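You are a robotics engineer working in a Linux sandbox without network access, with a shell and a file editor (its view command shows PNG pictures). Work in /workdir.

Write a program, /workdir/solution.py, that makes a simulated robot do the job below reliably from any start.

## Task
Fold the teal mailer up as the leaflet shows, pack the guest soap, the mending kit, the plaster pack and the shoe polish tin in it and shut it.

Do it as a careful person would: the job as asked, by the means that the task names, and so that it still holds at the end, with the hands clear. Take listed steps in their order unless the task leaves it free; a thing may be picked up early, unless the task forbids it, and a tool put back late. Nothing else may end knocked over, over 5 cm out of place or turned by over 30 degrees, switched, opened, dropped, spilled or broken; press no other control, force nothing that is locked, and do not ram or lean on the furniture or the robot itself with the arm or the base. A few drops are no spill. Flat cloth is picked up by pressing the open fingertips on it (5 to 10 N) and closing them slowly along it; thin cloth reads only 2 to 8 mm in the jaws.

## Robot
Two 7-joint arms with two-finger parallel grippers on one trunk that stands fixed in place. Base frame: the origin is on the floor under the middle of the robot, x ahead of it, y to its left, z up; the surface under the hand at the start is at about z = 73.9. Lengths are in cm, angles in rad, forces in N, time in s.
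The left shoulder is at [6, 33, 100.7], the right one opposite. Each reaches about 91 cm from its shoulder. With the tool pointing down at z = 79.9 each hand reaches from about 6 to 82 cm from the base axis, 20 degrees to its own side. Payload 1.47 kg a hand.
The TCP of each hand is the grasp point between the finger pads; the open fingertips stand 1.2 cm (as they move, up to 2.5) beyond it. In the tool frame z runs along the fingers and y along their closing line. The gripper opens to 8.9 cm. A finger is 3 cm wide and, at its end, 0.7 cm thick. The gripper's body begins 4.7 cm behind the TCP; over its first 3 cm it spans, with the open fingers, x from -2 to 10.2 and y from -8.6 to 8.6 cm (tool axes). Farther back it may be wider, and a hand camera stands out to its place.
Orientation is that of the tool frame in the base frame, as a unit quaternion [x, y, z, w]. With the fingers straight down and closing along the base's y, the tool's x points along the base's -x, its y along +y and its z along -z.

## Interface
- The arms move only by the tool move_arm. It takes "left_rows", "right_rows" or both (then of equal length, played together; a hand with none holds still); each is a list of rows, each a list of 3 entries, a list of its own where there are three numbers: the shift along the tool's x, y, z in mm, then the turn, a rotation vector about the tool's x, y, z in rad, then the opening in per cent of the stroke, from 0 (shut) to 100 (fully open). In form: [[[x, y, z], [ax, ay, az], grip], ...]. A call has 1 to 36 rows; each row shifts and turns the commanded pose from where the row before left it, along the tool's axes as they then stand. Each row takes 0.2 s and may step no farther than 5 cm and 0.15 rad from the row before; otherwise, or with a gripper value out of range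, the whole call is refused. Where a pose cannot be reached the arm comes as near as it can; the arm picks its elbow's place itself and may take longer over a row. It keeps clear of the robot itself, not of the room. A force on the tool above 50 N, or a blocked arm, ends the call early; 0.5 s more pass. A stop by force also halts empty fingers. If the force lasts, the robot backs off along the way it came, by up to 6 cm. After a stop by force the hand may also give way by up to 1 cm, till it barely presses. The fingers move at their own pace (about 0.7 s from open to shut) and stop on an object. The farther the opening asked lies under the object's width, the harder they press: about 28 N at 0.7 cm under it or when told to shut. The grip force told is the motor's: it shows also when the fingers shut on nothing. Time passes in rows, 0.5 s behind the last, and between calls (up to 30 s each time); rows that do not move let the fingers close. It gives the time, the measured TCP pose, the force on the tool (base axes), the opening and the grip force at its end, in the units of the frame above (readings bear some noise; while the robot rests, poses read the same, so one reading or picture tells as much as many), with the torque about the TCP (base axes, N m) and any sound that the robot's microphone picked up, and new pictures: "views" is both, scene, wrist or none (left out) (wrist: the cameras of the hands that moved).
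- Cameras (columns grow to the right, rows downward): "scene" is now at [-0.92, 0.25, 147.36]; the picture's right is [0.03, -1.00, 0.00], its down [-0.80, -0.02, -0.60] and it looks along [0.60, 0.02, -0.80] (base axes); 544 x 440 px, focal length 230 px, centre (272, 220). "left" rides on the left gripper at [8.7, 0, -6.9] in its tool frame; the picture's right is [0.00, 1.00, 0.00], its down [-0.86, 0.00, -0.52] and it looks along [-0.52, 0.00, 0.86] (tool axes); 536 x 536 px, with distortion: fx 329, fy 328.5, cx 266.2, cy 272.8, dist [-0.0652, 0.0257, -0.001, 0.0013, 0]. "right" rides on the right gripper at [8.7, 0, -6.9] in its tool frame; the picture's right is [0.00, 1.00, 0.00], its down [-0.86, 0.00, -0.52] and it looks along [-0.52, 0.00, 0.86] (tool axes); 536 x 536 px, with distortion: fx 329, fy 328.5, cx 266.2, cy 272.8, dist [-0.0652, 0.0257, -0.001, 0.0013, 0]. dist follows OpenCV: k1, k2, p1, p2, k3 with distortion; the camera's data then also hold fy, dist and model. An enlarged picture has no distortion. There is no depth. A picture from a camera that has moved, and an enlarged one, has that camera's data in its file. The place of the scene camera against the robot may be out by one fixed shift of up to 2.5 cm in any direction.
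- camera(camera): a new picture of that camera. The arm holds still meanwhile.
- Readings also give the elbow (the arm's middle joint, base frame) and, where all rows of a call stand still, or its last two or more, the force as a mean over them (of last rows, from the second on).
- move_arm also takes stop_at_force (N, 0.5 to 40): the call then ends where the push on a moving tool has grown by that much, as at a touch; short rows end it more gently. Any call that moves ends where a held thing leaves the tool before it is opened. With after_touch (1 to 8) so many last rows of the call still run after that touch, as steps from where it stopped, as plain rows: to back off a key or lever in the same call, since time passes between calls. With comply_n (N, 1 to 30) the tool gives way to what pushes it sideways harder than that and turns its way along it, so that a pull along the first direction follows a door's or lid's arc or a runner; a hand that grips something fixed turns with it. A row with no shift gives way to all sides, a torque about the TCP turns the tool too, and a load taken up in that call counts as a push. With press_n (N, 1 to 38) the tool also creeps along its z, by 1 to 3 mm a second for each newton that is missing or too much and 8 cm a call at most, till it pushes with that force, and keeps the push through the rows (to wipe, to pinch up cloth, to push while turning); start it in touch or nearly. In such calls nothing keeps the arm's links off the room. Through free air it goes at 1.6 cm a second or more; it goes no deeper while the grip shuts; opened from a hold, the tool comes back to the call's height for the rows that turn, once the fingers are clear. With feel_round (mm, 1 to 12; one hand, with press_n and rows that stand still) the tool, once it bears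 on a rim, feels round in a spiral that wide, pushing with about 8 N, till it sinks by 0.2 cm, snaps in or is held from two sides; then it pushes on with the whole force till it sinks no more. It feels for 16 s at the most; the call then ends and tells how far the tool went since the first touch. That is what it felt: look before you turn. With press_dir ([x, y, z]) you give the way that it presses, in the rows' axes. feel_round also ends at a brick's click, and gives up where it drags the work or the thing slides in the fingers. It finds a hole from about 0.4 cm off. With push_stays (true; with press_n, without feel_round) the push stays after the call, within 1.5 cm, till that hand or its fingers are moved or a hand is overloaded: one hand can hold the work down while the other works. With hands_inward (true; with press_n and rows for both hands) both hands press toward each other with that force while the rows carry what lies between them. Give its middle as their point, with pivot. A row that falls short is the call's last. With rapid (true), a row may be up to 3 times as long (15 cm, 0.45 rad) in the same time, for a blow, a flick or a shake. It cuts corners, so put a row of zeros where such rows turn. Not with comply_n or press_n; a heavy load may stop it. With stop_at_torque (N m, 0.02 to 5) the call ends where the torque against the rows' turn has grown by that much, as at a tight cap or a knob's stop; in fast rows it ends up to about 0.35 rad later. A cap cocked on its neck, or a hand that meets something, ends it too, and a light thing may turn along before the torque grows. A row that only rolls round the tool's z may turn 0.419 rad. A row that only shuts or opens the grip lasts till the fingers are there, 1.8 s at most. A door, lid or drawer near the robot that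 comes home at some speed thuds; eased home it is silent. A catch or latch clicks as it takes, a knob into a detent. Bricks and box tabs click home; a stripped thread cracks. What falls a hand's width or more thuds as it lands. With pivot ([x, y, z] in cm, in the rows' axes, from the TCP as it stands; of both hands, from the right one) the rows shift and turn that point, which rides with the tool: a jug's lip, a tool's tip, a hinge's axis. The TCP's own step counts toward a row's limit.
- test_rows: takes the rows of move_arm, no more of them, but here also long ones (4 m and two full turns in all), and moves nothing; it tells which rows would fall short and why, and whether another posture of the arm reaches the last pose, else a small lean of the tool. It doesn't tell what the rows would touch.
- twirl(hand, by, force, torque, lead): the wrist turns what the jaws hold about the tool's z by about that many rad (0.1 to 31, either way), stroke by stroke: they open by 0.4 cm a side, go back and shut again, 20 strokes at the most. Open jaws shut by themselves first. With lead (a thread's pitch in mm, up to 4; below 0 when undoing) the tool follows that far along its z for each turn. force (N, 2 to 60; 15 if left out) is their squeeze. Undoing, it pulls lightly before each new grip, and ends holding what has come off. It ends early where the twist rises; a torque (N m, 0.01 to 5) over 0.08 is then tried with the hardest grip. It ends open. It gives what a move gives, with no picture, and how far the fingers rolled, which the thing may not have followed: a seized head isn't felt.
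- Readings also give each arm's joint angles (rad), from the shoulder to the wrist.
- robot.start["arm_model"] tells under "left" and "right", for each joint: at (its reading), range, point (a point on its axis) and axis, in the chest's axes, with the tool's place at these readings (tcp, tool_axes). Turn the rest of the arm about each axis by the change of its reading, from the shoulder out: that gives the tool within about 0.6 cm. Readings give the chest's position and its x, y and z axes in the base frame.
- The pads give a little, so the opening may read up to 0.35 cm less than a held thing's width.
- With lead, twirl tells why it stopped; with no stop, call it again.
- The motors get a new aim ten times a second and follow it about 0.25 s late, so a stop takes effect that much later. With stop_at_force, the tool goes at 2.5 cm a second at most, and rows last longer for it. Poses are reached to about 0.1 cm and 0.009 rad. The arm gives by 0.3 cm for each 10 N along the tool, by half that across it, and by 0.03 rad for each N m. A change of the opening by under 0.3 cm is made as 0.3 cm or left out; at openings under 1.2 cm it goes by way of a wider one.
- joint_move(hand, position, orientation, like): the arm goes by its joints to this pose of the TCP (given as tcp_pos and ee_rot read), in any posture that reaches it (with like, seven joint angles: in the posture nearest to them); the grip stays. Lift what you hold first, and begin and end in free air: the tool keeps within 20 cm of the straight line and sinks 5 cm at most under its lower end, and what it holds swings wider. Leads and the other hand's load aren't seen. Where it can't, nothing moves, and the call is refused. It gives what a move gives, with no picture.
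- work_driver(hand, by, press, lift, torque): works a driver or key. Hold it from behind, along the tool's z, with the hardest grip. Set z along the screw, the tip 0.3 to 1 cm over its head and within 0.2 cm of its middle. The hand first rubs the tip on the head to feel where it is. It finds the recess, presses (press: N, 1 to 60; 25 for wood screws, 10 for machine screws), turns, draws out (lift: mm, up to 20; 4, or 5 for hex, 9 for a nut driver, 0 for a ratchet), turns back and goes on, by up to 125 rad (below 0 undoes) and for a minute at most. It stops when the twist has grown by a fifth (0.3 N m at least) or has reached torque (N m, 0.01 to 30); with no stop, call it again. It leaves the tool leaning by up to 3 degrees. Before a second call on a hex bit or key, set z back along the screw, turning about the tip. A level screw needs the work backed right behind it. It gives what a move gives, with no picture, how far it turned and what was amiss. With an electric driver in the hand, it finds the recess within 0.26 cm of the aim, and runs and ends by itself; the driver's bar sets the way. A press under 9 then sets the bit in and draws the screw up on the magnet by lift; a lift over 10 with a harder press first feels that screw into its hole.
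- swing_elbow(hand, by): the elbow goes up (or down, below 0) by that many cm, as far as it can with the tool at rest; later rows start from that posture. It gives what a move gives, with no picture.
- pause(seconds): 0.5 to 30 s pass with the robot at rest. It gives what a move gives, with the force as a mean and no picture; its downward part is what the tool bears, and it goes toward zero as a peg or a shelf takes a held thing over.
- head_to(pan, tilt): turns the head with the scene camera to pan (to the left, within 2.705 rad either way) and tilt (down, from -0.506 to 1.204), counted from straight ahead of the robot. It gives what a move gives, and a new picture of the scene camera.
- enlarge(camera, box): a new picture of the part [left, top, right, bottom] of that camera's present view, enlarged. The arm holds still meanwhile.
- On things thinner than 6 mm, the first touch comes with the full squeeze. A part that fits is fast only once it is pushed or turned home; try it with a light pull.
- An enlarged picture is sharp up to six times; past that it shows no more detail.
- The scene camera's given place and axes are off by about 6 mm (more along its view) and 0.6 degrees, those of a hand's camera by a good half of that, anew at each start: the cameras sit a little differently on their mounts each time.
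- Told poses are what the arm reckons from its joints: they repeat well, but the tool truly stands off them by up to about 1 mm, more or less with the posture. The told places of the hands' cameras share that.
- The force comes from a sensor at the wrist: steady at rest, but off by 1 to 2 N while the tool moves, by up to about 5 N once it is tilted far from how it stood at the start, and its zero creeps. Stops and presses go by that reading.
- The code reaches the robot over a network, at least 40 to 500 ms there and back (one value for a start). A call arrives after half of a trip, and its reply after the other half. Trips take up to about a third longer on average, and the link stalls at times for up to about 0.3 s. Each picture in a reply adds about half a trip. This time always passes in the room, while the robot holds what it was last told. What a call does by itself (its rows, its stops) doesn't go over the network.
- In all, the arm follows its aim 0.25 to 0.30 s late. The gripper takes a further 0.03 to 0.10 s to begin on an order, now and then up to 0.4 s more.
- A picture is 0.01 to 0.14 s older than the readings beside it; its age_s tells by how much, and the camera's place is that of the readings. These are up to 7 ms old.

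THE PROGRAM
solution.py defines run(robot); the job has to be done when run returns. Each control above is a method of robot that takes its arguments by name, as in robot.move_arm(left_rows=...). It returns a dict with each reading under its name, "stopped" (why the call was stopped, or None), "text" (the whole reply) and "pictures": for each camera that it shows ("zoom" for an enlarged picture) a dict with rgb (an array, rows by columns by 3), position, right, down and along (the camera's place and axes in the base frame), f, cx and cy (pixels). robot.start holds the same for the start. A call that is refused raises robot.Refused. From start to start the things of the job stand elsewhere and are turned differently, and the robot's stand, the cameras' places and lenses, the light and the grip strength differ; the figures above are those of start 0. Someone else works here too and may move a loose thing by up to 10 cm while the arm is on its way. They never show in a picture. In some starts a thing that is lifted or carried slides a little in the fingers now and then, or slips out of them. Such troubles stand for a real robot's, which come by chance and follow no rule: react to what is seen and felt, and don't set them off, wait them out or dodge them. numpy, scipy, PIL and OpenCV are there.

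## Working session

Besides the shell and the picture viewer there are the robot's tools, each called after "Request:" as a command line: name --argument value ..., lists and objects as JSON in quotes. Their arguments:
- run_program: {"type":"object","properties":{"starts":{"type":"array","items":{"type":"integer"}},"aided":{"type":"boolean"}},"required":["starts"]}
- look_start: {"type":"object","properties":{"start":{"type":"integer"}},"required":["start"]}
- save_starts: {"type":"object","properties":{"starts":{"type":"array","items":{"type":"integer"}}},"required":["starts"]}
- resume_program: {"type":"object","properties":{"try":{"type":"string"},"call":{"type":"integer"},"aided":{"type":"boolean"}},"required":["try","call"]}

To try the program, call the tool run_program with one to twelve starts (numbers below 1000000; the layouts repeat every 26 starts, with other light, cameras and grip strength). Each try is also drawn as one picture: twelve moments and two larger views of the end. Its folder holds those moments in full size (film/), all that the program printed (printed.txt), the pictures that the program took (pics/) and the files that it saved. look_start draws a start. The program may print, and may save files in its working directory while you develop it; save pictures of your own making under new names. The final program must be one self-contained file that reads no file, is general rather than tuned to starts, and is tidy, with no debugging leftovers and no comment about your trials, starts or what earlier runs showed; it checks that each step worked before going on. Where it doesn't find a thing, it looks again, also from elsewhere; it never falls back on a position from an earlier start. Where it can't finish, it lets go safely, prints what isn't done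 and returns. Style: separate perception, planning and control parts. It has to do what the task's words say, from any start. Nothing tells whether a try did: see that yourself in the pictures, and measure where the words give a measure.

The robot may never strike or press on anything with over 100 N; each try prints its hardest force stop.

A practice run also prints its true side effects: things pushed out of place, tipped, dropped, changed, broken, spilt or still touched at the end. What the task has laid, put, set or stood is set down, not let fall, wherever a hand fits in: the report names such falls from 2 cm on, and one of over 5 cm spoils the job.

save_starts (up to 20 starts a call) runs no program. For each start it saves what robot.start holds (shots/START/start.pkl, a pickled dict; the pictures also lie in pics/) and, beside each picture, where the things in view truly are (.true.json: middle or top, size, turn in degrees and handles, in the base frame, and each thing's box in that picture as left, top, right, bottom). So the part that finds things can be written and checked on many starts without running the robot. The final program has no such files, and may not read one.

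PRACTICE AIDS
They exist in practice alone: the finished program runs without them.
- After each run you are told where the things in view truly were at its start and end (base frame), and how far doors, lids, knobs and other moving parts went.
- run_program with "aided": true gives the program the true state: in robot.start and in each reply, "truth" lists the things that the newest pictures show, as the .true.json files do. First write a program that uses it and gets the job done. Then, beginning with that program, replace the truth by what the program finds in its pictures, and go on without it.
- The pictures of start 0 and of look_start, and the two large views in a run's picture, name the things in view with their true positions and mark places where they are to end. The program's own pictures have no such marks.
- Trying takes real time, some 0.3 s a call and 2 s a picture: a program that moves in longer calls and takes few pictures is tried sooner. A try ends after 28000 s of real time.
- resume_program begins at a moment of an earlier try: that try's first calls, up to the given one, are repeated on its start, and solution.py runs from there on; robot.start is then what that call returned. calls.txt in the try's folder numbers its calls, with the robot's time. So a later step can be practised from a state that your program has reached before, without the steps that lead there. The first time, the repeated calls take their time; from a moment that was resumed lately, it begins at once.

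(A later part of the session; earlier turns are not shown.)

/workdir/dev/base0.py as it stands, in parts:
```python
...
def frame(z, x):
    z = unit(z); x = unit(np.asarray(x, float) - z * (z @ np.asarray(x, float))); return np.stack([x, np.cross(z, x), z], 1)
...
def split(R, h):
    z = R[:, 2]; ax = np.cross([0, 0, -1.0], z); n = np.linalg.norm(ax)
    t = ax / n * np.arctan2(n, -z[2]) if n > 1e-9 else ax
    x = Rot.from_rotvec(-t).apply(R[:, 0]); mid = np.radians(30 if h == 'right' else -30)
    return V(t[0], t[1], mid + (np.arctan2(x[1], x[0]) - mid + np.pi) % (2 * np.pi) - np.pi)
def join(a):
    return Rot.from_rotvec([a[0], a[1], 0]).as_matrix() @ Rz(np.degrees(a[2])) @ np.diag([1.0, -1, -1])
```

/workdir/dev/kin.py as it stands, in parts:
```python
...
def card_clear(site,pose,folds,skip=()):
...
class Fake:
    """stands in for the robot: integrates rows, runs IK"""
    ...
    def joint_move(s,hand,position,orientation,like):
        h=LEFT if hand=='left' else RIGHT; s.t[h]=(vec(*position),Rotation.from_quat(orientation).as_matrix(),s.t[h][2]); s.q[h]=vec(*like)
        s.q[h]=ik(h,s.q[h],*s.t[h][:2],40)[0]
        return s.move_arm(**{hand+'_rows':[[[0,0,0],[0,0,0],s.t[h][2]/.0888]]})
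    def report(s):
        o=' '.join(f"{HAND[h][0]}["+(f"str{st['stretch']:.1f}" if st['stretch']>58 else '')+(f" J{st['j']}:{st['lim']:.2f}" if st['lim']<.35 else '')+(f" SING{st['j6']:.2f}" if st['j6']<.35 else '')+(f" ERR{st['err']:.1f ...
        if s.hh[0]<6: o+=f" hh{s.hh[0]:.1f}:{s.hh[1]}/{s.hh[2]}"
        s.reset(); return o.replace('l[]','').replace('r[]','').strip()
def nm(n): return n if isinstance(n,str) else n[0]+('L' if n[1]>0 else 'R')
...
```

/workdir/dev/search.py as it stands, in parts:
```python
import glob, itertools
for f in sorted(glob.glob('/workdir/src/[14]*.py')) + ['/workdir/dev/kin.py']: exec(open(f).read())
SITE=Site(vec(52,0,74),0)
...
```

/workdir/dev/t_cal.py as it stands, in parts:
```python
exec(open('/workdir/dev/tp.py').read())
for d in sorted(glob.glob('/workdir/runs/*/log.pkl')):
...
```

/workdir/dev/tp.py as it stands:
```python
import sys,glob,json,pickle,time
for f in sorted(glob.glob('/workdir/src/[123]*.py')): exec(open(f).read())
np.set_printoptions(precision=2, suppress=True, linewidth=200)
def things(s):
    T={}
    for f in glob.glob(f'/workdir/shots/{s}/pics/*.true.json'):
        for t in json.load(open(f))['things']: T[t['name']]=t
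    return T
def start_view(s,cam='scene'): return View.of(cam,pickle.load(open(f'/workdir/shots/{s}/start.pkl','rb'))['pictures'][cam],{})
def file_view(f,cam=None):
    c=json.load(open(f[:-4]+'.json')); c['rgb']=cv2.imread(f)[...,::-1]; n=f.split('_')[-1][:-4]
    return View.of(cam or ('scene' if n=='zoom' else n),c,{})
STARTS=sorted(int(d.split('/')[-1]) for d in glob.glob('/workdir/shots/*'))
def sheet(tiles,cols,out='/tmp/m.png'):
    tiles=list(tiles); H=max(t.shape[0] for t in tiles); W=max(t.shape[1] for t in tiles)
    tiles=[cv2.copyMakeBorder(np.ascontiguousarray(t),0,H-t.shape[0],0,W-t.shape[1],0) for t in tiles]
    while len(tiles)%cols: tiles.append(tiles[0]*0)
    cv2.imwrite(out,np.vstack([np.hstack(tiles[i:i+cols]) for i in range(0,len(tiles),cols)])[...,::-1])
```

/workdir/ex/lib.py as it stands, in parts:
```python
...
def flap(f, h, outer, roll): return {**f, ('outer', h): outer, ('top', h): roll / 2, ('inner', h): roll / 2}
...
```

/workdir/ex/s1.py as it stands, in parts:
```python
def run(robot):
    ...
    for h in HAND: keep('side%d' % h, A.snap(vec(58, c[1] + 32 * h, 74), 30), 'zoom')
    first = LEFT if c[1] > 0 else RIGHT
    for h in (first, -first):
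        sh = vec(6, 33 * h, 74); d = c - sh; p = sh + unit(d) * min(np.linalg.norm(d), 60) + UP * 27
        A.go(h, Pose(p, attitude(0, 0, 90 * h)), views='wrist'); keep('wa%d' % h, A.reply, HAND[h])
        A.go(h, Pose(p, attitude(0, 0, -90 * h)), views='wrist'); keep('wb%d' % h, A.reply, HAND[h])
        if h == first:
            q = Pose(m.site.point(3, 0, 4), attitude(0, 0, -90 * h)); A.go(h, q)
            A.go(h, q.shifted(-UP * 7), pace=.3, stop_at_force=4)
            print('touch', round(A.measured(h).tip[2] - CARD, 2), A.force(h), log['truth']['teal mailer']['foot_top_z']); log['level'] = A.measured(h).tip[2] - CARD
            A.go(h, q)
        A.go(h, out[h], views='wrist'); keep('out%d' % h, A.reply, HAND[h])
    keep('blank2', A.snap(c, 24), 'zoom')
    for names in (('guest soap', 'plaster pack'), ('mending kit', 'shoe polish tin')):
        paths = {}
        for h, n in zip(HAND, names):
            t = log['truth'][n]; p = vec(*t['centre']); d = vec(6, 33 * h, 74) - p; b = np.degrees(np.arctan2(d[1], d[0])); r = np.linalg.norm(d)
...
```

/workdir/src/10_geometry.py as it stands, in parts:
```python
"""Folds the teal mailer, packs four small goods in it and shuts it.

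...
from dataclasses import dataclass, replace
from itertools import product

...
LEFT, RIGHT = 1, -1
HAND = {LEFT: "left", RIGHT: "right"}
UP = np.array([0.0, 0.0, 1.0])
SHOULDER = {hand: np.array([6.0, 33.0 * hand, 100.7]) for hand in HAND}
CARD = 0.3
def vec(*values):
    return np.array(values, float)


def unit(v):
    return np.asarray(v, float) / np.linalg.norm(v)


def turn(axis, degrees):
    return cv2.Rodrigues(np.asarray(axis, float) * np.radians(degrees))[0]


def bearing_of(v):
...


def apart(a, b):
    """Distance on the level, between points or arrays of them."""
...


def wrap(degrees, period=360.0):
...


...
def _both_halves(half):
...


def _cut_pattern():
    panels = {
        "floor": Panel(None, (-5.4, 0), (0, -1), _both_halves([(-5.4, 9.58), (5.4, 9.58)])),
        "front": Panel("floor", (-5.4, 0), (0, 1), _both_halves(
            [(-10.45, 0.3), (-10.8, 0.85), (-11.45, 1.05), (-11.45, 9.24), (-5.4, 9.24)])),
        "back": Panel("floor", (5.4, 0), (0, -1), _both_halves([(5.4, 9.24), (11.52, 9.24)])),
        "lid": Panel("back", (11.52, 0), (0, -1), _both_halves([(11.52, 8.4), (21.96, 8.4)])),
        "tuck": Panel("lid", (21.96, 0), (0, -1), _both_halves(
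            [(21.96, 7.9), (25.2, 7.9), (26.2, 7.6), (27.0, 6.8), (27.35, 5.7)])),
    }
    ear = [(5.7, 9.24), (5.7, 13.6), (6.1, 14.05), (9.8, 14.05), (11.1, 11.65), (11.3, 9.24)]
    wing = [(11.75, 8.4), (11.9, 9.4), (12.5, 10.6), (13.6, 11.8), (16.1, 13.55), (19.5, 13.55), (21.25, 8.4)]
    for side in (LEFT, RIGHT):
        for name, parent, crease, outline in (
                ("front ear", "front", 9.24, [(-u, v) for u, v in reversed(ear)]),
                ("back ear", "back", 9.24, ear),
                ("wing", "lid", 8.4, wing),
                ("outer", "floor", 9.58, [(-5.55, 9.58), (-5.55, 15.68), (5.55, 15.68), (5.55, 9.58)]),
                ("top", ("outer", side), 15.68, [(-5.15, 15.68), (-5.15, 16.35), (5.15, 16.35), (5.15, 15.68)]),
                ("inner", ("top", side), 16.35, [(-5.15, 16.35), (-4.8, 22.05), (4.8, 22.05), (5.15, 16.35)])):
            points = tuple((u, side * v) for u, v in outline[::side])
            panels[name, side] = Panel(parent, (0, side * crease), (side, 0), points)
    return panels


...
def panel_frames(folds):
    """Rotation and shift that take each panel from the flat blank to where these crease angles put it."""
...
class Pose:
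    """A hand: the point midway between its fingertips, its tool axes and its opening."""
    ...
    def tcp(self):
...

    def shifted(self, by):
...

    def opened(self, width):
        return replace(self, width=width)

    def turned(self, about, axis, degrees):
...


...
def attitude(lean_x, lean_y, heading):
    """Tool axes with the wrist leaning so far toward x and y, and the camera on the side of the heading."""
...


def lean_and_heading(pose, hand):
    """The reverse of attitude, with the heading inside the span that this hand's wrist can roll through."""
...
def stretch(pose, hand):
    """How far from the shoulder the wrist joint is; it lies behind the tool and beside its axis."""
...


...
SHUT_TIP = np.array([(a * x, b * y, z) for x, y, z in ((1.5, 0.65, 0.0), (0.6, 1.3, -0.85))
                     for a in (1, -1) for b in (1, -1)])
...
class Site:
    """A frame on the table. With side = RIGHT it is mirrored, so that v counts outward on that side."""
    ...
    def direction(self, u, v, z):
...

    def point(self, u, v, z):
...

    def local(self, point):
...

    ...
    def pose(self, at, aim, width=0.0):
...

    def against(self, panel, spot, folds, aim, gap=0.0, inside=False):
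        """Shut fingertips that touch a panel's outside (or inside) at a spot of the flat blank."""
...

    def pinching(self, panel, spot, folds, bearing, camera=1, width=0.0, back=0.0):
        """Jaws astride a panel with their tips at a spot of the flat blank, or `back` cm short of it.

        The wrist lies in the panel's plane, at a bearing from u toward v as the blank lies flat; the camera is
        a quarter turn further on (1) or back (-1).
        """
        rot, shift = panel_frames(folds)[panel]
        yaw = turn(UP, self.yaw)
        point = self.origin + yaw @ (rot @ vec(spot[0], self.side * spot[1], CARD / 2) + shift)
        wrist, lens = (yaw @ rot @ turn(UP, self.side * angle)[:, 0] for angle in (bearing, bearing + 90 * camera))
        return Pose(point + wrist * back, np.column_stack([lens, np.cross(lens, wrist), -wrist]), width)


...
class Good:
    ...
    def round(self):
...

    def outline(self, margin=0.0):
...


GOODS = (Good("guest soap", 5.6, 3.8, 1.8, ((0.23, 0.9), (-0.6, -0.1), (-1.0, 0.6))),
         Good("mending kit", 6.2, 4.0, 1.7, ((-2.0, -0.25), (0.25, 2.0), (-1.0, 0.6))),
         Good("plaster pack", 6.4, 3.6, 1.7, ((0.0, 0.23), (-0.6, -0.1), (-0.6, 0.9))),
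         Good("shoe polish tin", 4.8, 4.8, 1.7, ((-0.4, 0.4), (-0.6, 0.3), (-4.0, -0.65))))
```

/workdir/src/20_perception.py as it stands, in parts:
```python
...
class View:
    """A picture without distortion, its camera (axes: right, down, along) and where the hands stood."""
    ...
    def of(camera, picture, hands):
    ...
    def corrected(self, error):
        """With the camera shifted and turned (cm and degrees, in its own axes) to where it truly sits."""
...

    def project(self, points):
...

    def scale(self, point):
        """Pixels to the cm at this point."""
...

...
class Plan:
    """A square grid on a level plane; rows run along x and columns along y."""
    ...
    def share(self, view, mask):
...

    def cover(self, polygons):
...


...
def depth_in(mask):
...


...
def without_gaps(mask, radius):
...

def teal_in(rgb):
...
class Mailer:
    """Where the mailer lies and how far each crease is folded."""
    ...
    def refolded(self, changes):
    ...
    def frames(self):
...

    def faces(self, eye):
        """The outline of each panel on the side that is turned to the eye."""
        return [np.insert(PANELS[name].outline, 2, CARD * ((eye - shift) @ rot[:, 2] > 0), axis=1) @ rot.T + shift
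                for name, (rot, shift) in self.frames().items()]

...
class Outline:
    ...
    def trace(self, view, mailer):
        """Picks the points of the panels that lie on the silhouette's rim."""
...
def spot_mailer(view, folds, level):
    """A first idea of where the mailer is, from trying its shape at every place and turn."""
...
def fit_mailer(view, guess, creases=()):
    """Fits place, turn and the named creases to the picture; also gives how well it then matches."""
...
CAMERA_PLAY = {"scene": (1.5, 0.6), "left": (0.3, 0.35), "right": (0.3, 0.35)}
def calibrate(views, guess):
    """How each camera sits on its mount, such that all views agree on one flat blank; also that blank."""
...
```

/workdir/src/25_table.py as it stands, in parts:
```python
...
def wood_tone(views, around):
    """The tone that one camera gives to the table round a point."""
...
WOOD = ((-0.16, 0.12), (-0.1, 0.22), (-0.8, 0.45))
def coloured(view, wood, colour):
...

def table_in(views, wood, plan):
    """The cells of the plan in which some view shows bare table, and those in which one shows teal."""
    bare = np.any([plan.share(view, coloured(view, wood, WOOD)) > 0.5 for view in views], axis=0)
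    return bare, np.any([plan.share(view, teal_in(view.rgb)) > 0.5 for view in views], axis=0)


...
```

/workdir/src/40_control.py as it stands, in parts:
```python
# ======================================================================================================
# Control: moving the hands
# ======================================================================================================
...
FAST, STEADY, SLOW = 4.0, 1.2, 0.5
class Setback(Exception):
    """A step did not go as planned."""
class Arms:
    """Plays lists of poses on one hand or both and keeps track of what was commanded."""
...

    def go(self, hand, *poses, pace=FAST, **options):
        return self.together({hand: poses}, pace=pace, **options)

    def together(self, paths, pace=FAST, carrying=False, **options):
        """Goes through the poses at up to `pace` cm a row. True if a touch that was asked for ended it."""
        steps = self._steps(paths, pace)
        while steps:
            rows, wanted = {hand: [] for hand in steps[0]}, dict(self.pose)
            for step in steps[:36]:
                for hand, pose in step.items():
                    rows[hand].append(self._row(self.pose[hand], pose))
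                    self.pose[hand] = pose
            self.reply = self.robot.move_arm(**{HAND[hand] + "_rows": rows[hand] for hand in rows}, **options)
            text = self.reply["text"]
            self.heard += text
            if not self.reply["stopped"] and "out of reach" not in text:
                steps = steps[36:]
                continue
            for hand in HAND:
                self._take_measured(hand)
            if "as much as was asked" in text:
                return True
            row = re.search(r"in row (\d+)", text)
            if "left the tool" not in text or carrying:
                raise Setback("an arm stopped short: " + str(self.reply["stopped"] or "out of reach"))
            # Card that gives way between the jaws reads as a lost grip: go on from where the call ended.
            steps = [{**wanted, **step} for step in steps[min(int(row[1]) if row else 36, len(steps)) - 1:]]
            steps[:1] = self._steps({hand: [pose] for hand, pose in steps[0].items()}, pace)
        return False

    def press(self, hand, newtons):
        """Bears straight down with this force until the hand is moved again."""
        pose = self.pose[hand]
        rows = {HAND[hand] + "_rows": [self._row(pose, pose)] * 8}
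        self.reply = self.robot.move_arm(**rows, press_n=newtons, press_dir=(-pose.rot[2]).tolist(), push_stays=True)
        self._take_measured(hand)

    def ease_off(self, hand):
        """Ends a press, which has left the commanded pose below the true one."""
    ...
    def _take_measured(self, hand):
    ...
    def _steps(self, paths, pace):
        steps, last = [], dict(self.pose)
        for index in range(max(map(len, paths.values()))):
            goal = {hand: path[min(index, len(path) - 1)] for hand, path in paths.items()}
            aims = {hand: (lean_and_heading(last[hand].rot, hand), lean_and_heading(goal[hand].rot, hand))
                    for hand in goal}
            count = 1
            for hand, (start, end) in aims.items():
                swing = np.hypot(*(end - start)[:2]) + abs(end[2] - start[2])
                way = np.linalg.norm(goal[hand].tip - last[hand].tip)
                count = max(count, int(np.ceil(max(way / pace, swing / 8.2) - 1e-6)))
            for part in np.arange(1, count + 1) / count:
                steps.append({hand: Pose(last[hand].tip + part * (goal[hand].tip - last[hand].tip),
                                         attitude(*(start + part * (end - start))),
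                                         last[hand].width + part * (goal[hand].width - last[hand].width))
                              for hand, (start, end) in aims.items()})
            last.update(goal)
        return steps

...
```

View /tmp/m.png

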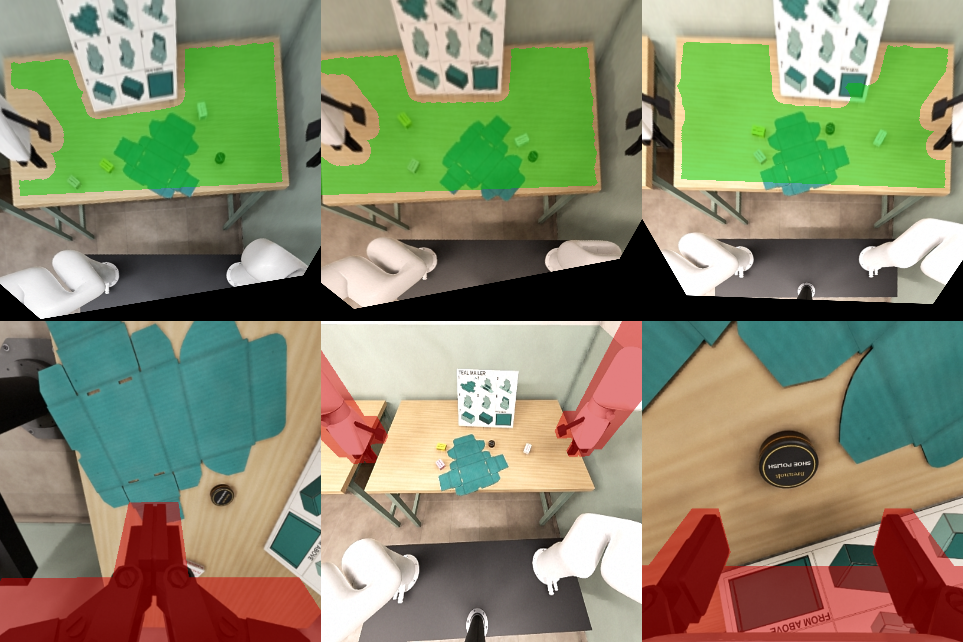

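```bash
cd /workdir && python3 - <<'EOF'
s=open('/workdir/src/25_table.py').read()
a=s.index('def table_in')
s=s[:a]+'''def bare_table(views, wood, plan):
    return np.any([plan.share(view, coloured(view, wood, WOOD)) > 0.5 for view in views], axis=0)


def front_edge(views, wood, around):
    """A frame on the table's front edge with u across the table, from views that look down on the top."""
    plan = Plan(around, 60, 0.25)
    bare = bare_table(views, wood, plan)
    beyond = ~bare & ~np.any([plan.share(view, teal_in(view.rgb)) > 0.5 for view in views], axis=0)
    masks = depth_in(bare) > 3, depth_in(beyond) > 3
    inward, sideways = np.meshgrid(np.arange(-48, 4, plan.cell), np.arange(-34, 35, 1.0), indexing="ij")
    best = (0.0, None)
    for yaw in range(-70, 71):
        cells = (turn(UP, yaw)[:2, :2] @ [inward.ravel(), sideways.ravel()] + plan.half) / plan.cell
        on, off = (ndimage.map_coordinates(mask, cells, order=0).reshape(inward.shape).mean(axis=1) for mask in masks)
        score = ndimage.gaussian_filter1d(on - off, 6, order=1) * (np.roll(off, 8) > 0.1) * (np.roll(on, -8) > 0.1)
        if score.max() > best[0]:
            best = score.max(), Site(Site(around, yaw).point(inward[score.argmax(), 0], 0, 0), yaw)
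    return best[1]


@dataclass(frozen=True)
class Room:
    """For each cell of a plan, how far it is from the table's rim and from what stands on the table."""
    plan: Plan
    clearance: np.ndarray


def map_room(views, wood, blank, places):
    """The room on the table where the blank lies; the blank and the goods at these places count as room."""
    plan = Plan(blank.site.point(4, 0, 0), 80, 0.5)
    movable = [apart(plan.points(), place.origin) < 6 for place in places] + [plan.cover(blank.faces())]
    top = without_gaps(bare_table(views, wood, plan) | np.any(movable, axis=0), 2)
    pieces = ndimage.label(depth_in(top) > 8)[0]
    return Room(plan, depth_in(top) * plan.cell * (pieces == pieces[len(top) // 2, len(top) // 2]))
'''
open('/workdir/src/25_table.py','w').write(s)
s=open('/workdir/src/20_perception.py').read()
s=s.replace('def faces(self, eye):','def faces(self, eye=UP * 1000):')
open('/workdir/src/20_perception.py','w').write(s)
s=open('/workdir/src/10_geometry.py').read()
s=s.replace('''    def opened(self, width):''','''    def backed(self, by):
        return self.shifted(-self.rot[:, 2] * by)

    def opened(self, width):''')
s=s.replace('''camera=1, width=0.0, back=0.0):
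        """Jaws astride a panel with their tips at a spot of the flat blank, or `back` cm short of it.''','''camera):
        """Jaws shut on a panel, with their tips at a spot of the flat blank.''')
s=s.replace('Pose(point + wrist * back, np.column_stack([lens, np.cross(lens, wrist), -wrist]), width)','Pose(point, np.column_stack([lens, np.cross(lens, wrist), -wrist]))')
open('/workdir/src/10_geometry.py','w').write(s)
EOF
cat > src/30_planning.py <<'EOF'


# ======================================================================================================
# Planning: where the mailer, the goods and the hands are to go
# ======================================================================================================

FULL_STRETCH = 62.5


def rest_pose(hand, bench=None):
    """Out of the way and out of the scene camera's sight of the work."""
    return Pose(vec(40, 38 * hand + (0.4 * bench.origin[1] if bench else 0), 100), attitude(0, 0, -50 * hand))


def upright_posture(hand, pose):
    """Rough joint angles (rad) for an upright tool, with the elbow over the line from shoulder to hand."""
    bearing = bearing_of(pose.tip - SHOULDER[hand])
    roll = lean_and_heading(pose, hand)[2] - bearing
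    return [np.radians(-hand * bearing), -0.3, 0.0, 2.0, 0.0, 1.4, np.radians(hand * roll)]


def overlook(point, hand, roll):
    """The hand high over a point, or as near as it gets, and rolled so far from the line of its arm."""
    out = (point - SHOULDER[hand]) * (1, 1, 0)
    rot = attitude(0, 0, bearing_of(out) + roll)
    short = np.linalg.norm(out) - np.clip(np.linalg.norm(out), 32, 60)
    return Pose(point - unit(out) * short + rot[:, 0] * 4 + UP * 27, rot)


def work_bench(edge):
    """Where the mailer is folded: square in front of the robot if the table allows it."""
    ahead = np.clip(14 - edge.local(np.zeros(3))[0] / np.cos(np.radians(edge.yaw)), 49, 52)
    sites = [((reach - ahead) ** 2 + (0.3 * bearing) ** 2,
              Site(turn(UP, bearing) @ vec(reach, 0, edge.origin[2]), 1.4 * bearing))
             for reach in range(46, 61) for bearing in range(-40, 41)]
    on_table = [entry for entry in sites if min(edge.local(entry[1].point(-5.4, v, 0))[0] for v in (-9.6, 9.6)) > 1.5]
    return min(on_table or sites, key=lambda entry: entry[0])[1]


def brink(edge, bench):
    """Where the flat blank lies with its front wall over the table's edge, so that a finger gets under it."""
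    return Site(edge.point(7.0, edge.local(bench.origin)[1], 0), edge.yaw)


# ---- Sliding the flat blank: a shut fingertip stands in each of two opposite notches of its outline ----

def _notch_pairs():
    for side in (LEFT, RIGHT):
        by_front_ear = (-5.55, -14.05 * side), (-1, 0), (0, -side)
        for opposite in (((5.55, 14.05 * side), (1, 0), (0, side)), ((21.25, 8.4 * side), (0.95, 0.32 * side), (0, side))):
            yield {LEFT: by_front_ear, RIGHT: opposite}
            yield {LEFT: opposite, RIGHT: by_front_ear}


def in_notch(site, notch, hand, play=0.15):
    corner, normals = site.point(*notch[0], 0), np.array([site.direction(*normal, 0) for normal in notch[1:]])
    out = (corner - SHOULDER[hand])[:2]
    rot = attitude(*-unit(out) * np.clip((np.linalg.norm(out) - 61) * 1.6, 0, 11), bearing_of(out) + 90 * hand)
    fingertip = SHUT_TIP[:4] @ rot.T
    off = np.linalg.solve(normals[:, :2], play - np.min(fingertip @ normals.T, axis=0))
    return Pose(corner + vec(*off, -0.08 - fingertip[:, 2].min()), rot)


def _slide(site, goal, edge, notches):
    """The places through which the fingertips in these notches can take the blank toward the goal."""
    swing, start, end = wrap(goal.yaw - site.yaw), site.point(4, 0, 0), goal.point(4, 0, 0)
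    overhang = min(-10, edge.local(np.vstack(Mailer(site, {}).faces()))[:, 0].min())
    course = []
    for part in np.linspace(0, 1, int(max(abs(swing) / 4, apart(start, end) / 1.5)) + 2):
        yaw = site.yaw + swing * part
        place = Site(Site(start + (end - start) * part, yaw).point(-4, 0, 0), yaw)
        tips = [in_notch(place, notches[hand], hand).tip for hand in HAND]
        inward = max(0, -0.8 - edge.local(tips)[:, 0].min(),
                     overhang - edge.local(np.vstack(Mailer(place, {}).faces()))[:, 0].min())
        place = Site(place.origin + edge.direction(inward, 0, 0), yaw)
        in_reach = all(25 < stretch(in_notch(place, notches[hand], hand), hand) < FULL_STRETCH + 1 for hand in HAND)
        if not in_reach or abs(bearing_of(tips[0] - tips[1]) - 90) > 62 or (inward > 0.01 and not course):
            break
        course.append(place)
    return course


def next_slide(site, goal, edge):
    """The pair of notches that takes the blank farthest, with its course."""
    slides = [(notches, _slide(site, goal, edge, notches)) for notches in _notch_pairs()]
    return max(slides, key=lambda slide: (len(slide[1]), -sum(notch[0][0] for notch in slide[0].values())))


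def lies_at(site, goal):
    u, v, _ = goal.local(site.origin)
    return abs(u) < 1.0 and abs(v) < 3.5 and abs(wrap(site.yaw - goal.yaw)) < 5


def ground_needed(site, edge, bench):
    """Outlines of what the blank and the fingers pass over, from here to the edge and on to the bench."""
    goal, places = brink(edge, bench), [site]
    for _ in range(4):
        if not lies_at(places[-1], goal):
            places += next_slide(places[-1], goal, edge)[1]
    by_notches = _both_halves([(-9, 17.5), (9, 17.5), (9, 12), (25, 12)])
    by_flaps = _both_halves([(-12, 15), (-5, 28), (4, 28), (16, 16)])
    outlines = [face for place in places + [goal] for face in Mailer(place, {}).faces()]
    outlines += [[place.point(u, v, 0) for u, v in by_notches] for place in places[1:]]
    return outlines + [[bench.point(u, v, 0) for u, v in by_flaps]]


# ---- The goods ----

def distances_to(outlines, plan):
    return depth_in(~plan.cover(outlines)) * plan.cell


def in_the_way(place, outlines):
    distances = distances_to(outlines, Plan(place.origin, 8, 0.5))
    return distances[16, 16] < 6.0


def spare_place(room, edge, outlines, others, hand, near):
    """The nearest roomy spot within easy reach of the hand that is clear of these outlines and other goods."""
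    points = room.plan.points()
    reach = apart(points, SHOULDER[hand])
    slack = np.min([room.clearance - 6.5, edge.local(points)[..., 0] - 6, distances_to(outlines, room.plan) - 8,
                    reach - 31, 61 - reach, *(apart(points, other.origin) - 11.5 for other in others)], axis=0)
    cost = apart(points, near) + 30 * np.maximum(-slack, 0)
    best = np.unravel_index(cost.argmin(), cost.shape)
    return points[best] if slack[best] > -2.5 else None


@dataclass(frozen=True)
class Grip:
    """Open jaws astride a good, the hand they belong to and the width that they will close on."""
    hand: int
    pose: Pose
    span: float


def _grip(good, site, hand, span, lean):
    """The jaws close along the site's v, with the camera toward its u; the pads end 0.6 cm over the ground."""
    rot = site.rot((*lean, 0))
    rise = 0.6 + 1.5 * abs(rot[2, 0]) * 0.8 + span / 2 * abs(rot[2, 1]) * 0.5
    return Grip(hand, Pose(site.point((rise - good.height) * np.tan(np.radians(lean[0])), 0, rise), rot,
                           min(span + 2.4, 8.8)), span)


def _fits(grip, others):
    roll = grip.hand * (lean_and_heading(grip.pose, grip.hand)[2] - bearing_of(grip.pose.tip - SHOULDER[grip.hand]))
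    fingers = grip.pose.tip + np.array([(x, side * (grip.pose.width / 2 + y), 0) for side in (1, -1)
                                        for x in (-1.5, 0, 1.5) for y in (0, 1.3)]) @ grip.pose.rot.T
    clear = all(cv2.pointPolygonTest(np.float32(good.outline(0.4)), tuple(point[:2]), False) < 0
                for good, place in others.items() for point in place.local(fingers))
    return clear and -160 < roll < 140 and 22 < stretch(grip.pose, grip.hand) < FULL_STRETCH


def _ways_round(good, place, crosswise):
    """Frames under the good along whose v the jaws may close, with the width there."""
    if good.round:
        return [(Site(place.origin, yaw), good.length) for yaw in range(0, 360, 15)]
    return [(Site(place.origin, place.yaw + yaw), good.length if yaw % 180 else good.breadth)
            for yaw in ((90, 270, 0, 180) if crosswise else (90, 270))]


def nearer_hand(point):
    return min(HAND, key=lambda hand: apart(point, SHOULDER[hand]))


def moving_grip(good, place, others):
    """The most upright grip that reaches the good, or None."""
    hand = nearer_hand(place.origin)
    out = bearing_of(place.origin - SHOULDER[hand])
    ways = sorted(_ways_round(good, place, True), key=lambda way: abs(wrap(way[0].yaw - out)))
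    grips = (_grip(good, site, hand, span, (-lean, 0.35 * lean * np.sin(np.radians(site.yaw - out))))
             for lean in range(0, 51, 5) for site, span in ways)
    return next((grip for grip in grips if _fits(grip, others)), None)


ROWS = {"back": 2.7, "front": -1.85}


def _packing_lean(side):
    """Away from the lid and from the near side wall; the camera is toward the front wall."""
    return 15.0, 8.0 * side


def packing_grip(good, place, others, slot):
    """A grip on the good's ends from which it can be set down in the slot, or None."""
    hand = nearer_hand(place.origin)
    grips = [_grip(good, site, hand, span, _packing_lean(slot[0])) for site, span in _ways_round(good, place, False)]
    return min((grip for grip in grips if _fits(grip, others)), default=None,
               key=lambda grip: hand * lean_and_heading(grip.pose, hand)[2])


def free_slot(place, taken):
    hand = nearer_hand(place.origin)
    return next(slot for slot in product((hand, -hand), ROWS) if slot not in taken)


def slot_site(site, good, slot):
    """The goods lie two by two, lengthwise across the mailer, with room for a finger between them."""
    side, row = slot
    return Site(site.point(ROWS[row], side * (7.1 - good.length / 2), CARD), site.yaw + 180)


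def slot_pose(site, good, slot, hand):
    return _grip(good, slot_site(site, good, slot), hand, good.length, _packing_lean(slot[0])).pose
EOF
cat > src/35_folding.py <<'EOF'


# ---- Folding: the poses are given for a hand on its own side of the mailer ----

def front_grip(mailer, hand):
    return mailer.site.on(hand).pinching("front", (-8.4, 6), mailer.folds, 176, -1)


def wing_grip(mailer, hand):
    return mailer.site.on(hand).pinching(("wing", hand), (17.6, 10.4), mailer.folds, 88, -1)


def lid_grip(mailer, hand):
    return mailer.site.on(hand).pinching("lid", (20.2, 5.6), mailer.folds, 48, -1)


def tuck_grip(mailer, hand):
    return mailer.site.on(hand).pinching("tuck", (24.7, 3.0), mailer.folds, 68, 1)


def ears_grip(site, hand, height):
    """Both ears of a side at once: drawing them down pulls the front and back walls upright."""
    return site.on(hand).pose((0.4, 9.24, height), (-11, 0, -180))


def over_side_wall(site, hand, v, height, width=0.0):
    return site.on(hand).pose((-0.8, v, height), (-4, 0, -180), width)


def floor_hold(site, hand):
    return site.on(hand).against("floor", (3.1, 1.5), {}, (0, 30, 0), gap=0.2, inside=True)


def front_push(site, hand, angle):
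    aim = np.interp(angle, (60, 130), (-42, -36)), -3, 0
    return site.on(hand).against("front", (-10.5, 2.6), {"front": angle}, aim)


def held_up(bench, hand, angle):
    """The blank as it goes from leaning on its tuck to lying on the bench, while its back wall folds."""
    along_, down = np.clip((angle / 95, (angle - 15) / 80), 0, 1)
    folds = {"front": np.interp(angle, (0, 60), (68, 78)), "floor": np.interp(angle, (0, 70), (-38, 0)),
             "back": angle, "lid": min(0, 100 - angle), ("wing", hand): np.interp(angle, (0, 40, 110), (22, 0, -8))}
    return Mailer(Site(bench.point(-6 * (1 - along_), 0, 20.2 * (1 - down)), bench.yaw), folds)


# For each flap that a fingertip sweeps in: the spot, the hand's heading, and its leans at three angles.
SWEEPS = {"back ear": ((7.6, 13.2), -82, ((-15, -8, 50), (55, -15, 50), (165, -22, 40))),
          "front ear": ((-8.0, 13.2), -82, ((-25, -8, 42), (90, 0, 42), (165, 12, 36))),
          "wing": ((16.6, 12.7), 90, ((-15, 0, 58), (60, -10, 60), (175, -28, 56)))}


def sweep_push(mailer, hand, flap, angle, gap=0.0):
    spot, heading, leans = SWEEPS[flap]
    angles, lean_u, lean_v = np.transpose(leans)
    folds = {**mailer.folds, (flap, hand): angle}
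    if flap == "back ear":
        folds["back"] += np.interp(angle, (0, 40, 90, 165), (0, 12, 6, -2))
    aim = np.interp(angle, angles, lean_u), np.interp(angle, angles, lean_v), heading
    return mailer.site.on(hand).against((flap, hand), spot, folds, aim, gap)


def side_folds(hand, outer, roll):
    return {("outer", hand): outer, ("top", hand): roll / 2, ("inner", hand): roll / 2}


def side_push(mailer, hand, outer, roll=6.0):
    aim = -4, np.interp(outer + roll, (30, 96, 115), (38, 25, 18)), np.interp(outer, (25, 60), (-168, -180))
    folds = {**mailer.folds, **side_folds(hand, outer, roll)}
    return mailer.site.on(hand).against(("inner", hand), (-0.8, 20.4), folds, aim)


def under_side(site, hand):
    return site.on(hand).pose((-0.8, 21.4, 0.9), (-4, 38, -168))


def side_roll(mailer, hand, roll, lean, width, lever):
    """One finger rolls the inner wall over, `lever` cm from its crease, while the jaws come astride the wall."""
    site = mailer.site.on(hand)
    rot, shift = mailer.refolded(side_folds(hand, 90, roll)).frames()["inner", hand]
    tool = site.rot((-4, lean, -180))
    outward = tool[:, 1] * np.sign(tool[:, 1] @ site.direction(0, 1, 0))
    spot = rot @ vec(-0.8, hand * (16.35 + lever), 0) + shift
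    return Pose(spot + outward * (width / 2 + 0.65 * (roll < 90 - lean)), tool, width)


def back_stop(mailer, hand):
    return mailer.site.on(hand).against("back", (8.2, 4.5), mailer.folds, (22, 58, 0), gap=-0.1)


def _on_lid(lid, tuck, panel, u):
    """A point on the outside of the lid or tuck and the normal there, in the mailer's frame."""
    rot, shift = panel_frames({"back": 90, "lid": lid, "tuck": tuck})[panel]
    return rot @ vec(u, 0, 0) + shift, -rot[:, 2]


def _astride(site, hand, front, rear):
    span = rear - front
    aim = -np.degrees(np.arctan2(span[2], span[0])), 0, 90
    return site.on(hand).pose((front + rear) / 2 + (0, -3.0, 0), aim, np.linalg.norm(span))


def lid_push(site, hand, lid, tuck, lever=3.9):
    """One finger bends the tuck in, `lever` cm from its crease, and the other comes to bear on the lid."""
    spot, normal = _on_lid(lid, tuck, "tuck", 21.96 + lever)
    if lid >= 40:
        return _astride(site, hand, spot, _on_lid(lid, tuck, "lid", 16.5)[0])
    lean = turn((0, 1, 0), np.interp(lid + tuck, (40, 110), (-20, -2)))
    finger = np.array([(0, 0, 0), (-0.65, 0, 0), (-1.3, 0, 0.85)]) @ lean.T
    pad = spot - finger[np.argmin(finger @ normal)]
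    return _astride(site, hand, pad, pad + lean[:, 0] * np.interp(lid, (0, 30), (7.5, 5.8)))


def lid_press(site, hand, lid, u, height):
    """The rear finger presses the lid down while the front one passes outside the front wall."""
    return _astride(site, hand, vec(u, 0, height), _on_lid(lid, 90, "lid", 16.5)[0])
EOF
python3 - <<'EOF'
s=open('/workdir/src/40_control.py').read()
s=s.replace('lean_and_heading(last[hand].rot, hand), lean_and_heading(goal[hand].rot, hand))\n                    for hand in goal}','lean_and_heading(last[hand], hand), lean_and_heading(goal[hand], hand)) for hand in goal}')
s=s.replace('# Control: moving the hands','# Control: moving the hands, taking pictures and the steps of the job')
s=s.replace('''    def press(self, hand''','''    def straighten(self, hand, pose):
        """Goes to the pose by the joints, unless the arm already stands there with its elbow up."""
        name = HAND[hand]
        sideways = unit(np.cross(UP, pose.tip - SHOULDER[hand]))
        if apart(self.pose[hand].tip, pose.tip) < 0.1 and abs((self.reply[name + "_elbow"] - SHOULDER[hand]) @ sideways) < 9:
            return
        self.reply = self.robot.joint_move(hand=name, position=pose.tcp.tolist(), like=upright_posture(hand, pose),
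                                           orientation=Rotation.from_matrix(pose.rot).as_quat().tolist())
        self._take_measured(hand)

    def press(self, hand''')
s+='''

class Eyes:
    """Takes pictures, corrected by what is known of how each camera sits and what tone it gives the wood."""

    def __init__(self, robot, arms):
        self.robot = robot
        self.arms = arms
        self.errors = {camera: np.zeros(6) for camera in CAMERA_PLAY}
        self.wood = {}
        self.whole_scene = None

    def scene(self):
        self.whole_scene = self._view("scene", self.robot.camera(camera="scene")["pictures"]["scene"])
        return self.whole_scene

    def wrist(self, hand):
        return self._view(HAND[hand], self.robot.camera(camera=HAND[hand])["pictures"][HAND[hand]])

    def close_up(self, point, half):
        """The scene enlarged, so that it shows `half` cm above and below the point."""
        size = vec(*self.whole_scene.rgb.shape[1::-1])
        reach = size * min(0.5, half * self.whole_scene.scale(point) / size[1])
        middle = np.clip(self.whole_scene.project(point), reach, size - reach)
        box = np.round(np.r_[middle - reach, middle + reach]).astype(int).tolist()
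        return self._view("scene", self.robot.enlarge(camera="scene", box=box)["pictures"]["zoom"])

    def turn_head(self, pan, tilt):
        self.robot.head_to(pan=np.radians(pan), tilt=np.radians(tilt))

    def _view(self, camera, picture):
        return View.of(camera, picture, {hand: self.arms.measured(hand) for hand in HAND}).corrected(self.errors[camera])
'''
open('/workdir/src/40_control.py','w').write(s)
EOF
cat > src/50_job.py <<'EOF'


ROUGH_LEVEL = 74.0


class Job:
    """The steps of the job. Each begins and ends with the hands at rest, and raises Setback if it did not work."""

    def __init__(self, robot):
        self.arms = Arms(robot)
        self.eyes = Eyes(robot, self.arms)
        self.mailer = self.edge = self.bench = self.room = None
        self.places = {}
        self.packed = {}

    # ---- Looking ----

    def survey(self):
        """Finds the blank, feels the table's height, aligns the cameras and finds the edge and the goods."""
        arms, eyes = self.arms, self.eyes
        eyes.errors = {camera: np.zeros(6) for camera in CAMERA_PLAY}
        for hand in HAND:
            arms.straighten(hand, rest_pose(hand))
        self.rest()
        blank = self._search_blank()
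        middle, views, level = blank.site.point(6, 0, 0), [], None
        for hand in (nearer_hand(middle), -nearer_hand(middle)):
            level = level or self._feel_level(hand, blank)
            for roll in (-90 * hand, 90 * hand):
                arms.go(hand, overlook(middle, hand, roll))
                views.append(eyes.wrist(hand))
            arms.go(hand, rest_pose(hand))
        self.rest()
        views.append(eyes.close_up(middle, 25))
        again, _ = fit_mailer(views[-1], blank)
        if apart(again.site.origin, blank.site.origin) > 0.8:
            raise Setback("the blank has been moved")
        eyes.errors, self.mailer = calibrate(views, Mailer(Site(vec(*again.site.origin[:2], level), again.site.yaw), {}))
        views = [view.corrected(eyes.errors[view.camera]) for view in views]
        middle = self.mailer.site.point(6, 0, 0)
        eyes.wood = {camera: wood_tone([view for view in views if view.camera == camera], middle) for camera in CAMERA_PLAY}
        self.edge = front_edge(views[:-1], eyes.wood, middle)
        if self.edge is None:
            raise Setback("the table's edge is not to be seen")
        self.bench = work_bench(self.edge)
        self._search_goods(GOODS)
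        self.room = map_room(views + [eyes.scene()], eyes.wood, self.mailer, self.places.values())

    def _search_blank(self):
        for pan in (None, 0, -35, 35):
            if pan is not None:
                self.eyes.turn_head(pan, 50)
            view = self.eyes.scene()
            blank, match = fit_mailer(view, spot_mailer(view, {}, ROUGH_LEVEL))
            if match > 0.7:
                return blank
        raise Setback("the blank is not to be seen")

    def _feel_level(self, hand, blank):
        above = overlook(blank.site.point(4, 0, 0), hand, -90 * hand)
        above = replace(above, tip=blank.site.point(4, 0, 3.5))
        self.arms.go(hand, above.shifted(UP * 6), above)
        if not self.arms.go(hand, above.shifted(-UP * 8), pace=0.3, stop_at_force=4):
            raise Setback("the table was not felt")
        level = self.arms.measured(hand).tip[2] - CARD
        self.arms.go(hand, above)
        return level

    def _search_goods(self, goods):
        """Looks from the head, and then from the hands, till it has seen all these goods on the table."""
        missing = list(goods)
        for view, around in self._views_of_table():
            for good in list(missing):
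                place = find_good(view, self.eyes.wood, good, around, 42)
                if place and self.edge.local(place.origin)[0] > 0 and all(
                        apart(place.origin, other.origin) > 3 for other in self._others(good).values()):
                    self.places[good] = place
                    missing.remove(good)
            if not missing:
                return
        raise Setback(f"the {missing[0].name} is not to be seen")

    def _views_of_table(self):
        across = self.edge.local(self.mailer.site.origin)[1]
        for side in HAND:
            around = self.edge.point(22, across + 28 * side, 0)
            yield self.eyes.close_up(around, 28), around
        for inward, sideways, side in product((14, 34), (25, 50), HAND):
            around = self.edge.point(inward, across + sideways * side, 0)
            hand = nearer_hand(around)
            self.arms.together({hand: [overlook(around, hand, 0)], -hand: [rest_pose(-hand, self.bench)]})
            yield self.eyes.wrist(hand), around

    def _others(self, good):
        return {other: place for other, place in self.places.items() if other != good}

    def look(self, *creases):
        """Measures where the mailer is and how far these creases are folded."""
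        view = self.eyes.close_up(self.mailer.site.point(5, 0, 4), 23)
        seen, match = fit_mailer(view, self.mailer, creases)
        if match < 0.7:
            spotted = spot_mailer(self.eyes.scene(), self.mailer.folds, self.edge.origin[2])
            seen, match = fit_mailer(self.eyes.close_up(spotted.site.point(5, 0, 4), 23), spotted, creases)
        if match < 0.6:
            raise Setback("the mailer does not look as it should")
        self.mailer = seen

    # ---- Moves that many steps share ----

    def rest(self):
        self.arms.together({hand: [rest_pose(hand, self.bench)] for hand in HAND})
        for hand in HAND:
            self.arms.straighten(hand, rest_pose(hand, self.bench))

    def _note(self, folds):
        self.mailer = self.mailer.refolded(folds)

    def _pinch(self, hand, grip, opening, run_up=7.0):
        self.arms.go(hand, grip.opened(opening).backed(run_up), grip.opened(opening), grip.opened(opening), grip, grip)
        if not 0.1 < self.arms.measured(hand).width < 1.6:
            raise Setback("the jaws missed the card")

    def _unpinch(self, hand, grip, opening=3.0, run_up=7.0):
        self.arms.go(hand, grip, grip.opened(opening), grip.opened(opening).backed(run_up))

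    # ---- Making room ----

    def lay_ready(self):
        """Sets the goods aside that are in the way and slides the blank to the table's edge."""
        goal = brink(self.edge, self.bench)
        for _ in range(7):
            self._clear(ground_needed(self.mailer.site, self.edge, self.bench))
            if lies_at(self.mailer.site, goal):
                return
            self._slide_blank(*next_slide(self.mailer.site, goal, self.edge))
            self.rest()
            self.look()
        raise Setback("the blank does not come to the edge")

    def _slide_blank(self, notches, course):
        if len(course) < 2:
            raise Setback("the blank is out of the hands' reach")
        first, last = ({hand: in_notch(place, notches[hand], hand, 0.9) for hand in HAND} for place in (course[0], course[-1]))
        self.arms.together({hand: [first[hand].shifted(UP * height) for height in (10, 2)] for hand in HAND})
        self.arms.together({hand: [first[hand]] * 2 + [in_notch(place, notches[hand], hand) for place in course]
                            + [last[hand]] for hand in HAND}, pace=1.5)
        self.arms.together({hand: [last[hand].shifted(UP * 8)] for hand in HAND})

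    def _clear(self, outlines):
        blocking = [good for good, place in self.places.items() if in_the_way(place, outlines)]
        for good in sorted(blocking, key=lambda good: -apart(self.places[good].origin, self.bench.origin)):
            self._set_aside(good, outlines)
        if blocking:
            self.look()

    def _set_aside(self, good, outlines):
        others = self._others(good)
        grip = self._reach_for(good, lambda place: moving_grip(good, place, others))
        start = self.places[good]
        end = spare_place(self.room, self.edge, outlines, others.values(), grip.hand, start.origin)
        if end is None:
            raise Setback(f"there is no room for the {good.name}")
        way = np.linspace(start.origin, end, 30)
        lift = UP * (2.6 if any(apart(way, other.origin).min() < 9 for other in others.values()) else 1.0)
        held = self._grasp(good, grip)
        down = held.shifted(end - start.origin)
        self.arms.go(grip.hand, held.shifted(lift), down.shifted(lift), down.shifted(lift), pace=2.0, carrying=True)
        self.arms.go(grip.hand, down.shifted(-UP * 0.1), pace=SLOW, stop_at_force=6)
        self.places[good] = replace(start, origin=end)
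        self._release(grip.hand, grip.pose.width)
        self.rest()

    def _reach_for(self, good, choose):
        """Brings the open jaws over the good, following it if it has been moved meanwhile."""
        looked_from = None
        for _ in range(5):
            grip = choose(self.places[good])
            if grip is None:
                raise Setback(f"no hand can take the {good.name}")
            hover = grip.pose.backed(6)
            if looked_from and apart(hover.tip, looked_from.tip) < 2.5 and np.trace(hover.rot @ looked_from.rot.T) > 2.6:
                return grip
            self.arms.together({grip.hand: [hover.shifted(UP * 10), hover], -grip.hand: [rest_pose(-grip.hand, self.bench)]})
            seen = find_good(self.eyes.wrist(grip.hand), self.eyes.wood, good, self.places[good].origin, 14)
            if seen:
                self.places[good], looked_from = seen, hover
            else:
                self.rest()
                self._search_goods([good])
                looked_from = None
        raise Setback(f"the {good.name} is not seen from the hand")

    def _grasp(self, good, grip):
        self.arms.go(grip.hand, grip.pose.backed(2.5))
        if self.arms.go(grip.hand, grip.pose, pace=SLOW, stop_at_force=8):
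            raise Setback(f"the fingers met something beside the {good.name}")
        held = grip.pose.opened(grip.span - 0.45)
        self.arms.go(grip.hand, held, held, held)
        if not self.arms.grips(grip.hand, grip.span):
            raise Setback(f"the jaws missed the {good.name}")
        return held

    def _release(self, hand, opening):
        free = self.arms.pose[hand].opened(opening)
        self.arms.go(hand, free, free, free.backed(2), pace=STEADY)
        self.arms.go(hand, free.backed(9))

    # ---- Folding ----

    def fold_front_wall(self):
        arms, site = self.arms, self.mailer.site
        pusher = LEFT if site.yaw < -15 else RIGHT
        hold, under = floor_hold(site, -pusher), front_push(site, pusher, -12)
        arms.together({-pusher: [hold.shifted(UP * 6)] * 3 + [hold],
                       pusher: [site.on(pusher).pose((-14, 8, 12), (0, -5, 0)), under.shifted(site.direction(-3.5, 0, 6)),
                                under.shifted(site.direction(-3, 0, 0))]})
        arms.press(-pusher, 30)
        arms.go(pusher, under, *(front_push(site, pusher, angle) for angle in range(0, 151, 10)), pace=STEADY)
        arms.go(pusher, front_push(site, pusher, 158), front_push(site, pusher, 166), pace=SLOW)
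        arms.go(pusher, *(front_push(site, pusher, angle) for angle in range(145, 69, -15)), pace=2)
        self._note({"front": 80})
        arms.ease_off(-pusher)
        arms.together({pusher: [site.on(pusher).pose((-11, 6, 12), (-5, -5, 0))],
                       -pusher: [site.on(-pusher).pose((2, 8, 12), (0, 20, 0))]})
        self.rest()
        self.look()

    def fold_back_wall(self):
        """One hand tilts the blank up by its front wall; the other takes a wing and swings the lid over."""
        arms, bench, start = self.arms, self.bench, self.mailer.site
        holder = RIGHT if bench.yaw > 10 else LEFT
        hand, raised = -holder, held_up(bench, -holder, 0)
        halfway = Mailer(Site((start.origin + raised.site.origin) / 2, start.yaw + wrap(bench.yaw - start.yaw) / 2),
                         {"front": 75, "floor": -18})
        self._pinch(holder, front_grip(self.mailer, holder), 4)
        arms.together({holder: [front_grip(halfway, holder), front_grip(raised, holder)],
                       hand: [raised.site.on(hand).pose((10, 26, -3), (10, 40, 0)), wing_grip(raised, hand).opened(5).backed(8)]})
        self._pinch(hand, wing_grip(raised, hand), 5, 8)
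        states = [held_up(bench, hand, angle) for angle in (*range(10, 161, 10), 140)]
        states += [Mailer(bench, {"front": 78, "back": back, "lid": lid}) for back, lid in ((115, -20), (90, -8), (72, -14))]
        arms.together({holder: [front_grip(state, holder) for state in states],
                       hand: [wing_grip(state, hand) for state in states]}, pace=2)
        self.mailer = states[-1]
        self._unpinch(hand, wing_grip(self.mailer, hand), 5)
        self._unpinch(holder, front_grip(self.mailer, holder))
        self.rest()
        self.look("back", "lid")

    def fold_ears(self, hand):
        self._pinch(-hand, front_grip(self.mailer, -hand), 4)
        self._note({"front": 84})
        self.arms.go(-hand, front_grip(self.mailer, -hand))
        for ear in ("back ear", "front ear"):
            self._sweep_in(hand, ear)
        self._note({"front": 80})
        self._unpinch(-hand, front_grip(self.mailer, -hand))
        self.rest()
        self.look("back", "lid")

    def _sweep_in(self, hand, flap):
        """Folds an ear or wing right over, from where it springs back to square."""
        arms, mailer, site = self.arms, self.mailer, self.mailer.site.on(hand)
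        first = sweep_push(mailer, hand, flap, -10, 1.3).shifted(UP * 0.8)
        arms.go(hand, first.shifted(site.direction(0, 9, 7)), first.shifted(site.direction(0, 4, 1)), first)
        arms.go(hand, *(sweep_push(mailer, hand, flap, angle) for angle in (*range(-10, 171, 15), 177)), pace=STEADY)
        arms.go(hand, *(sweep_push(mailer, hand, flap, angle) for angle in (150, 120, 90, 70)), pace=2)
        self._note({(flap, hand): 88})
        arms.go(hand, arms.pose[hand].shifted(site.direction(0, 6, 4)))

    def _get_under_side(self, hand):
        """The other hand, which holds the mailer, rolls it a little, so that a fingertip fits under the side flap."""
        arms, site = self.arms, self.mailer.site.on(hand)
        hold, under = arms.pose[-hand], under_side(site, hand)
        arms.together({hand: [under.shifted(site.direction(0, 4, 6)), under.shifted(site.direction(0, 3, 0))],
                       -hand: [hold.turned(site.point(0, -9.6, 0), site.direction(hand, 0, 0), 7)]})
        self._note(side_folds(hand, 16, 0))
        arms.go(hand, under, side_push(self.mailer, hand, 12, 0), pace=STEADY)
        arms.together({hand: [side_push(self.mailer, hand, 25)], -hand: [hold]}, pace=SLOW)

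    def _raise_side(self, hand):
        self.arms.go(hand, *(side_push(self.mailer, hand, angle) for angle in range(30, 91, 10)), pace=STEADY)

    def _lock_side(self, hand):
        """Rolls the inner wall over the ears, squeezes it against them and presses its tabs home."""
        arms, mailer, site = self.arms, self.mailer, self.mailer.site
        arms.heard = ""
        rolls = ((45, 12, 1.5, 4), (65, 10, 4, 3.6), (85, 10, 6, 3.2), (100, 10, 6, 2.8), (115, 8, 4.5, 2.5),
                 (130, 5, 3.1, 2.4), (145, 2, 2.5, 2.6))
        arms.go(hand, side_push(mailer, hand, 90, 25), *(side_roll(mailer, hand, *roll) for roll in rolls), pace=SLOW)
        self._note(side_folds(hand, 90, 180))
        for pace, stages in ((0.4, ((2.4, 3.2), (2.9, 1.4))), (0.12, ((2.0, 1.5), (1.0, 1.65), (0.9, 1.65), (2.2, 1.65)))):
            arms.go(hand, *(over_side_wall(site, hand, 9.75 - width / 2, height, width) for width, height in stages), pace=pace)
        arms.go(hand, over_side_wall(site, hand, 9.0, 1.7, 2.5), over_side_wall(site, hand, 9.0, 8, 2.5),
                over_side_wall(site, hand, 9.3, 8), over_side_wall(site, hand, 9.3, 7.2))
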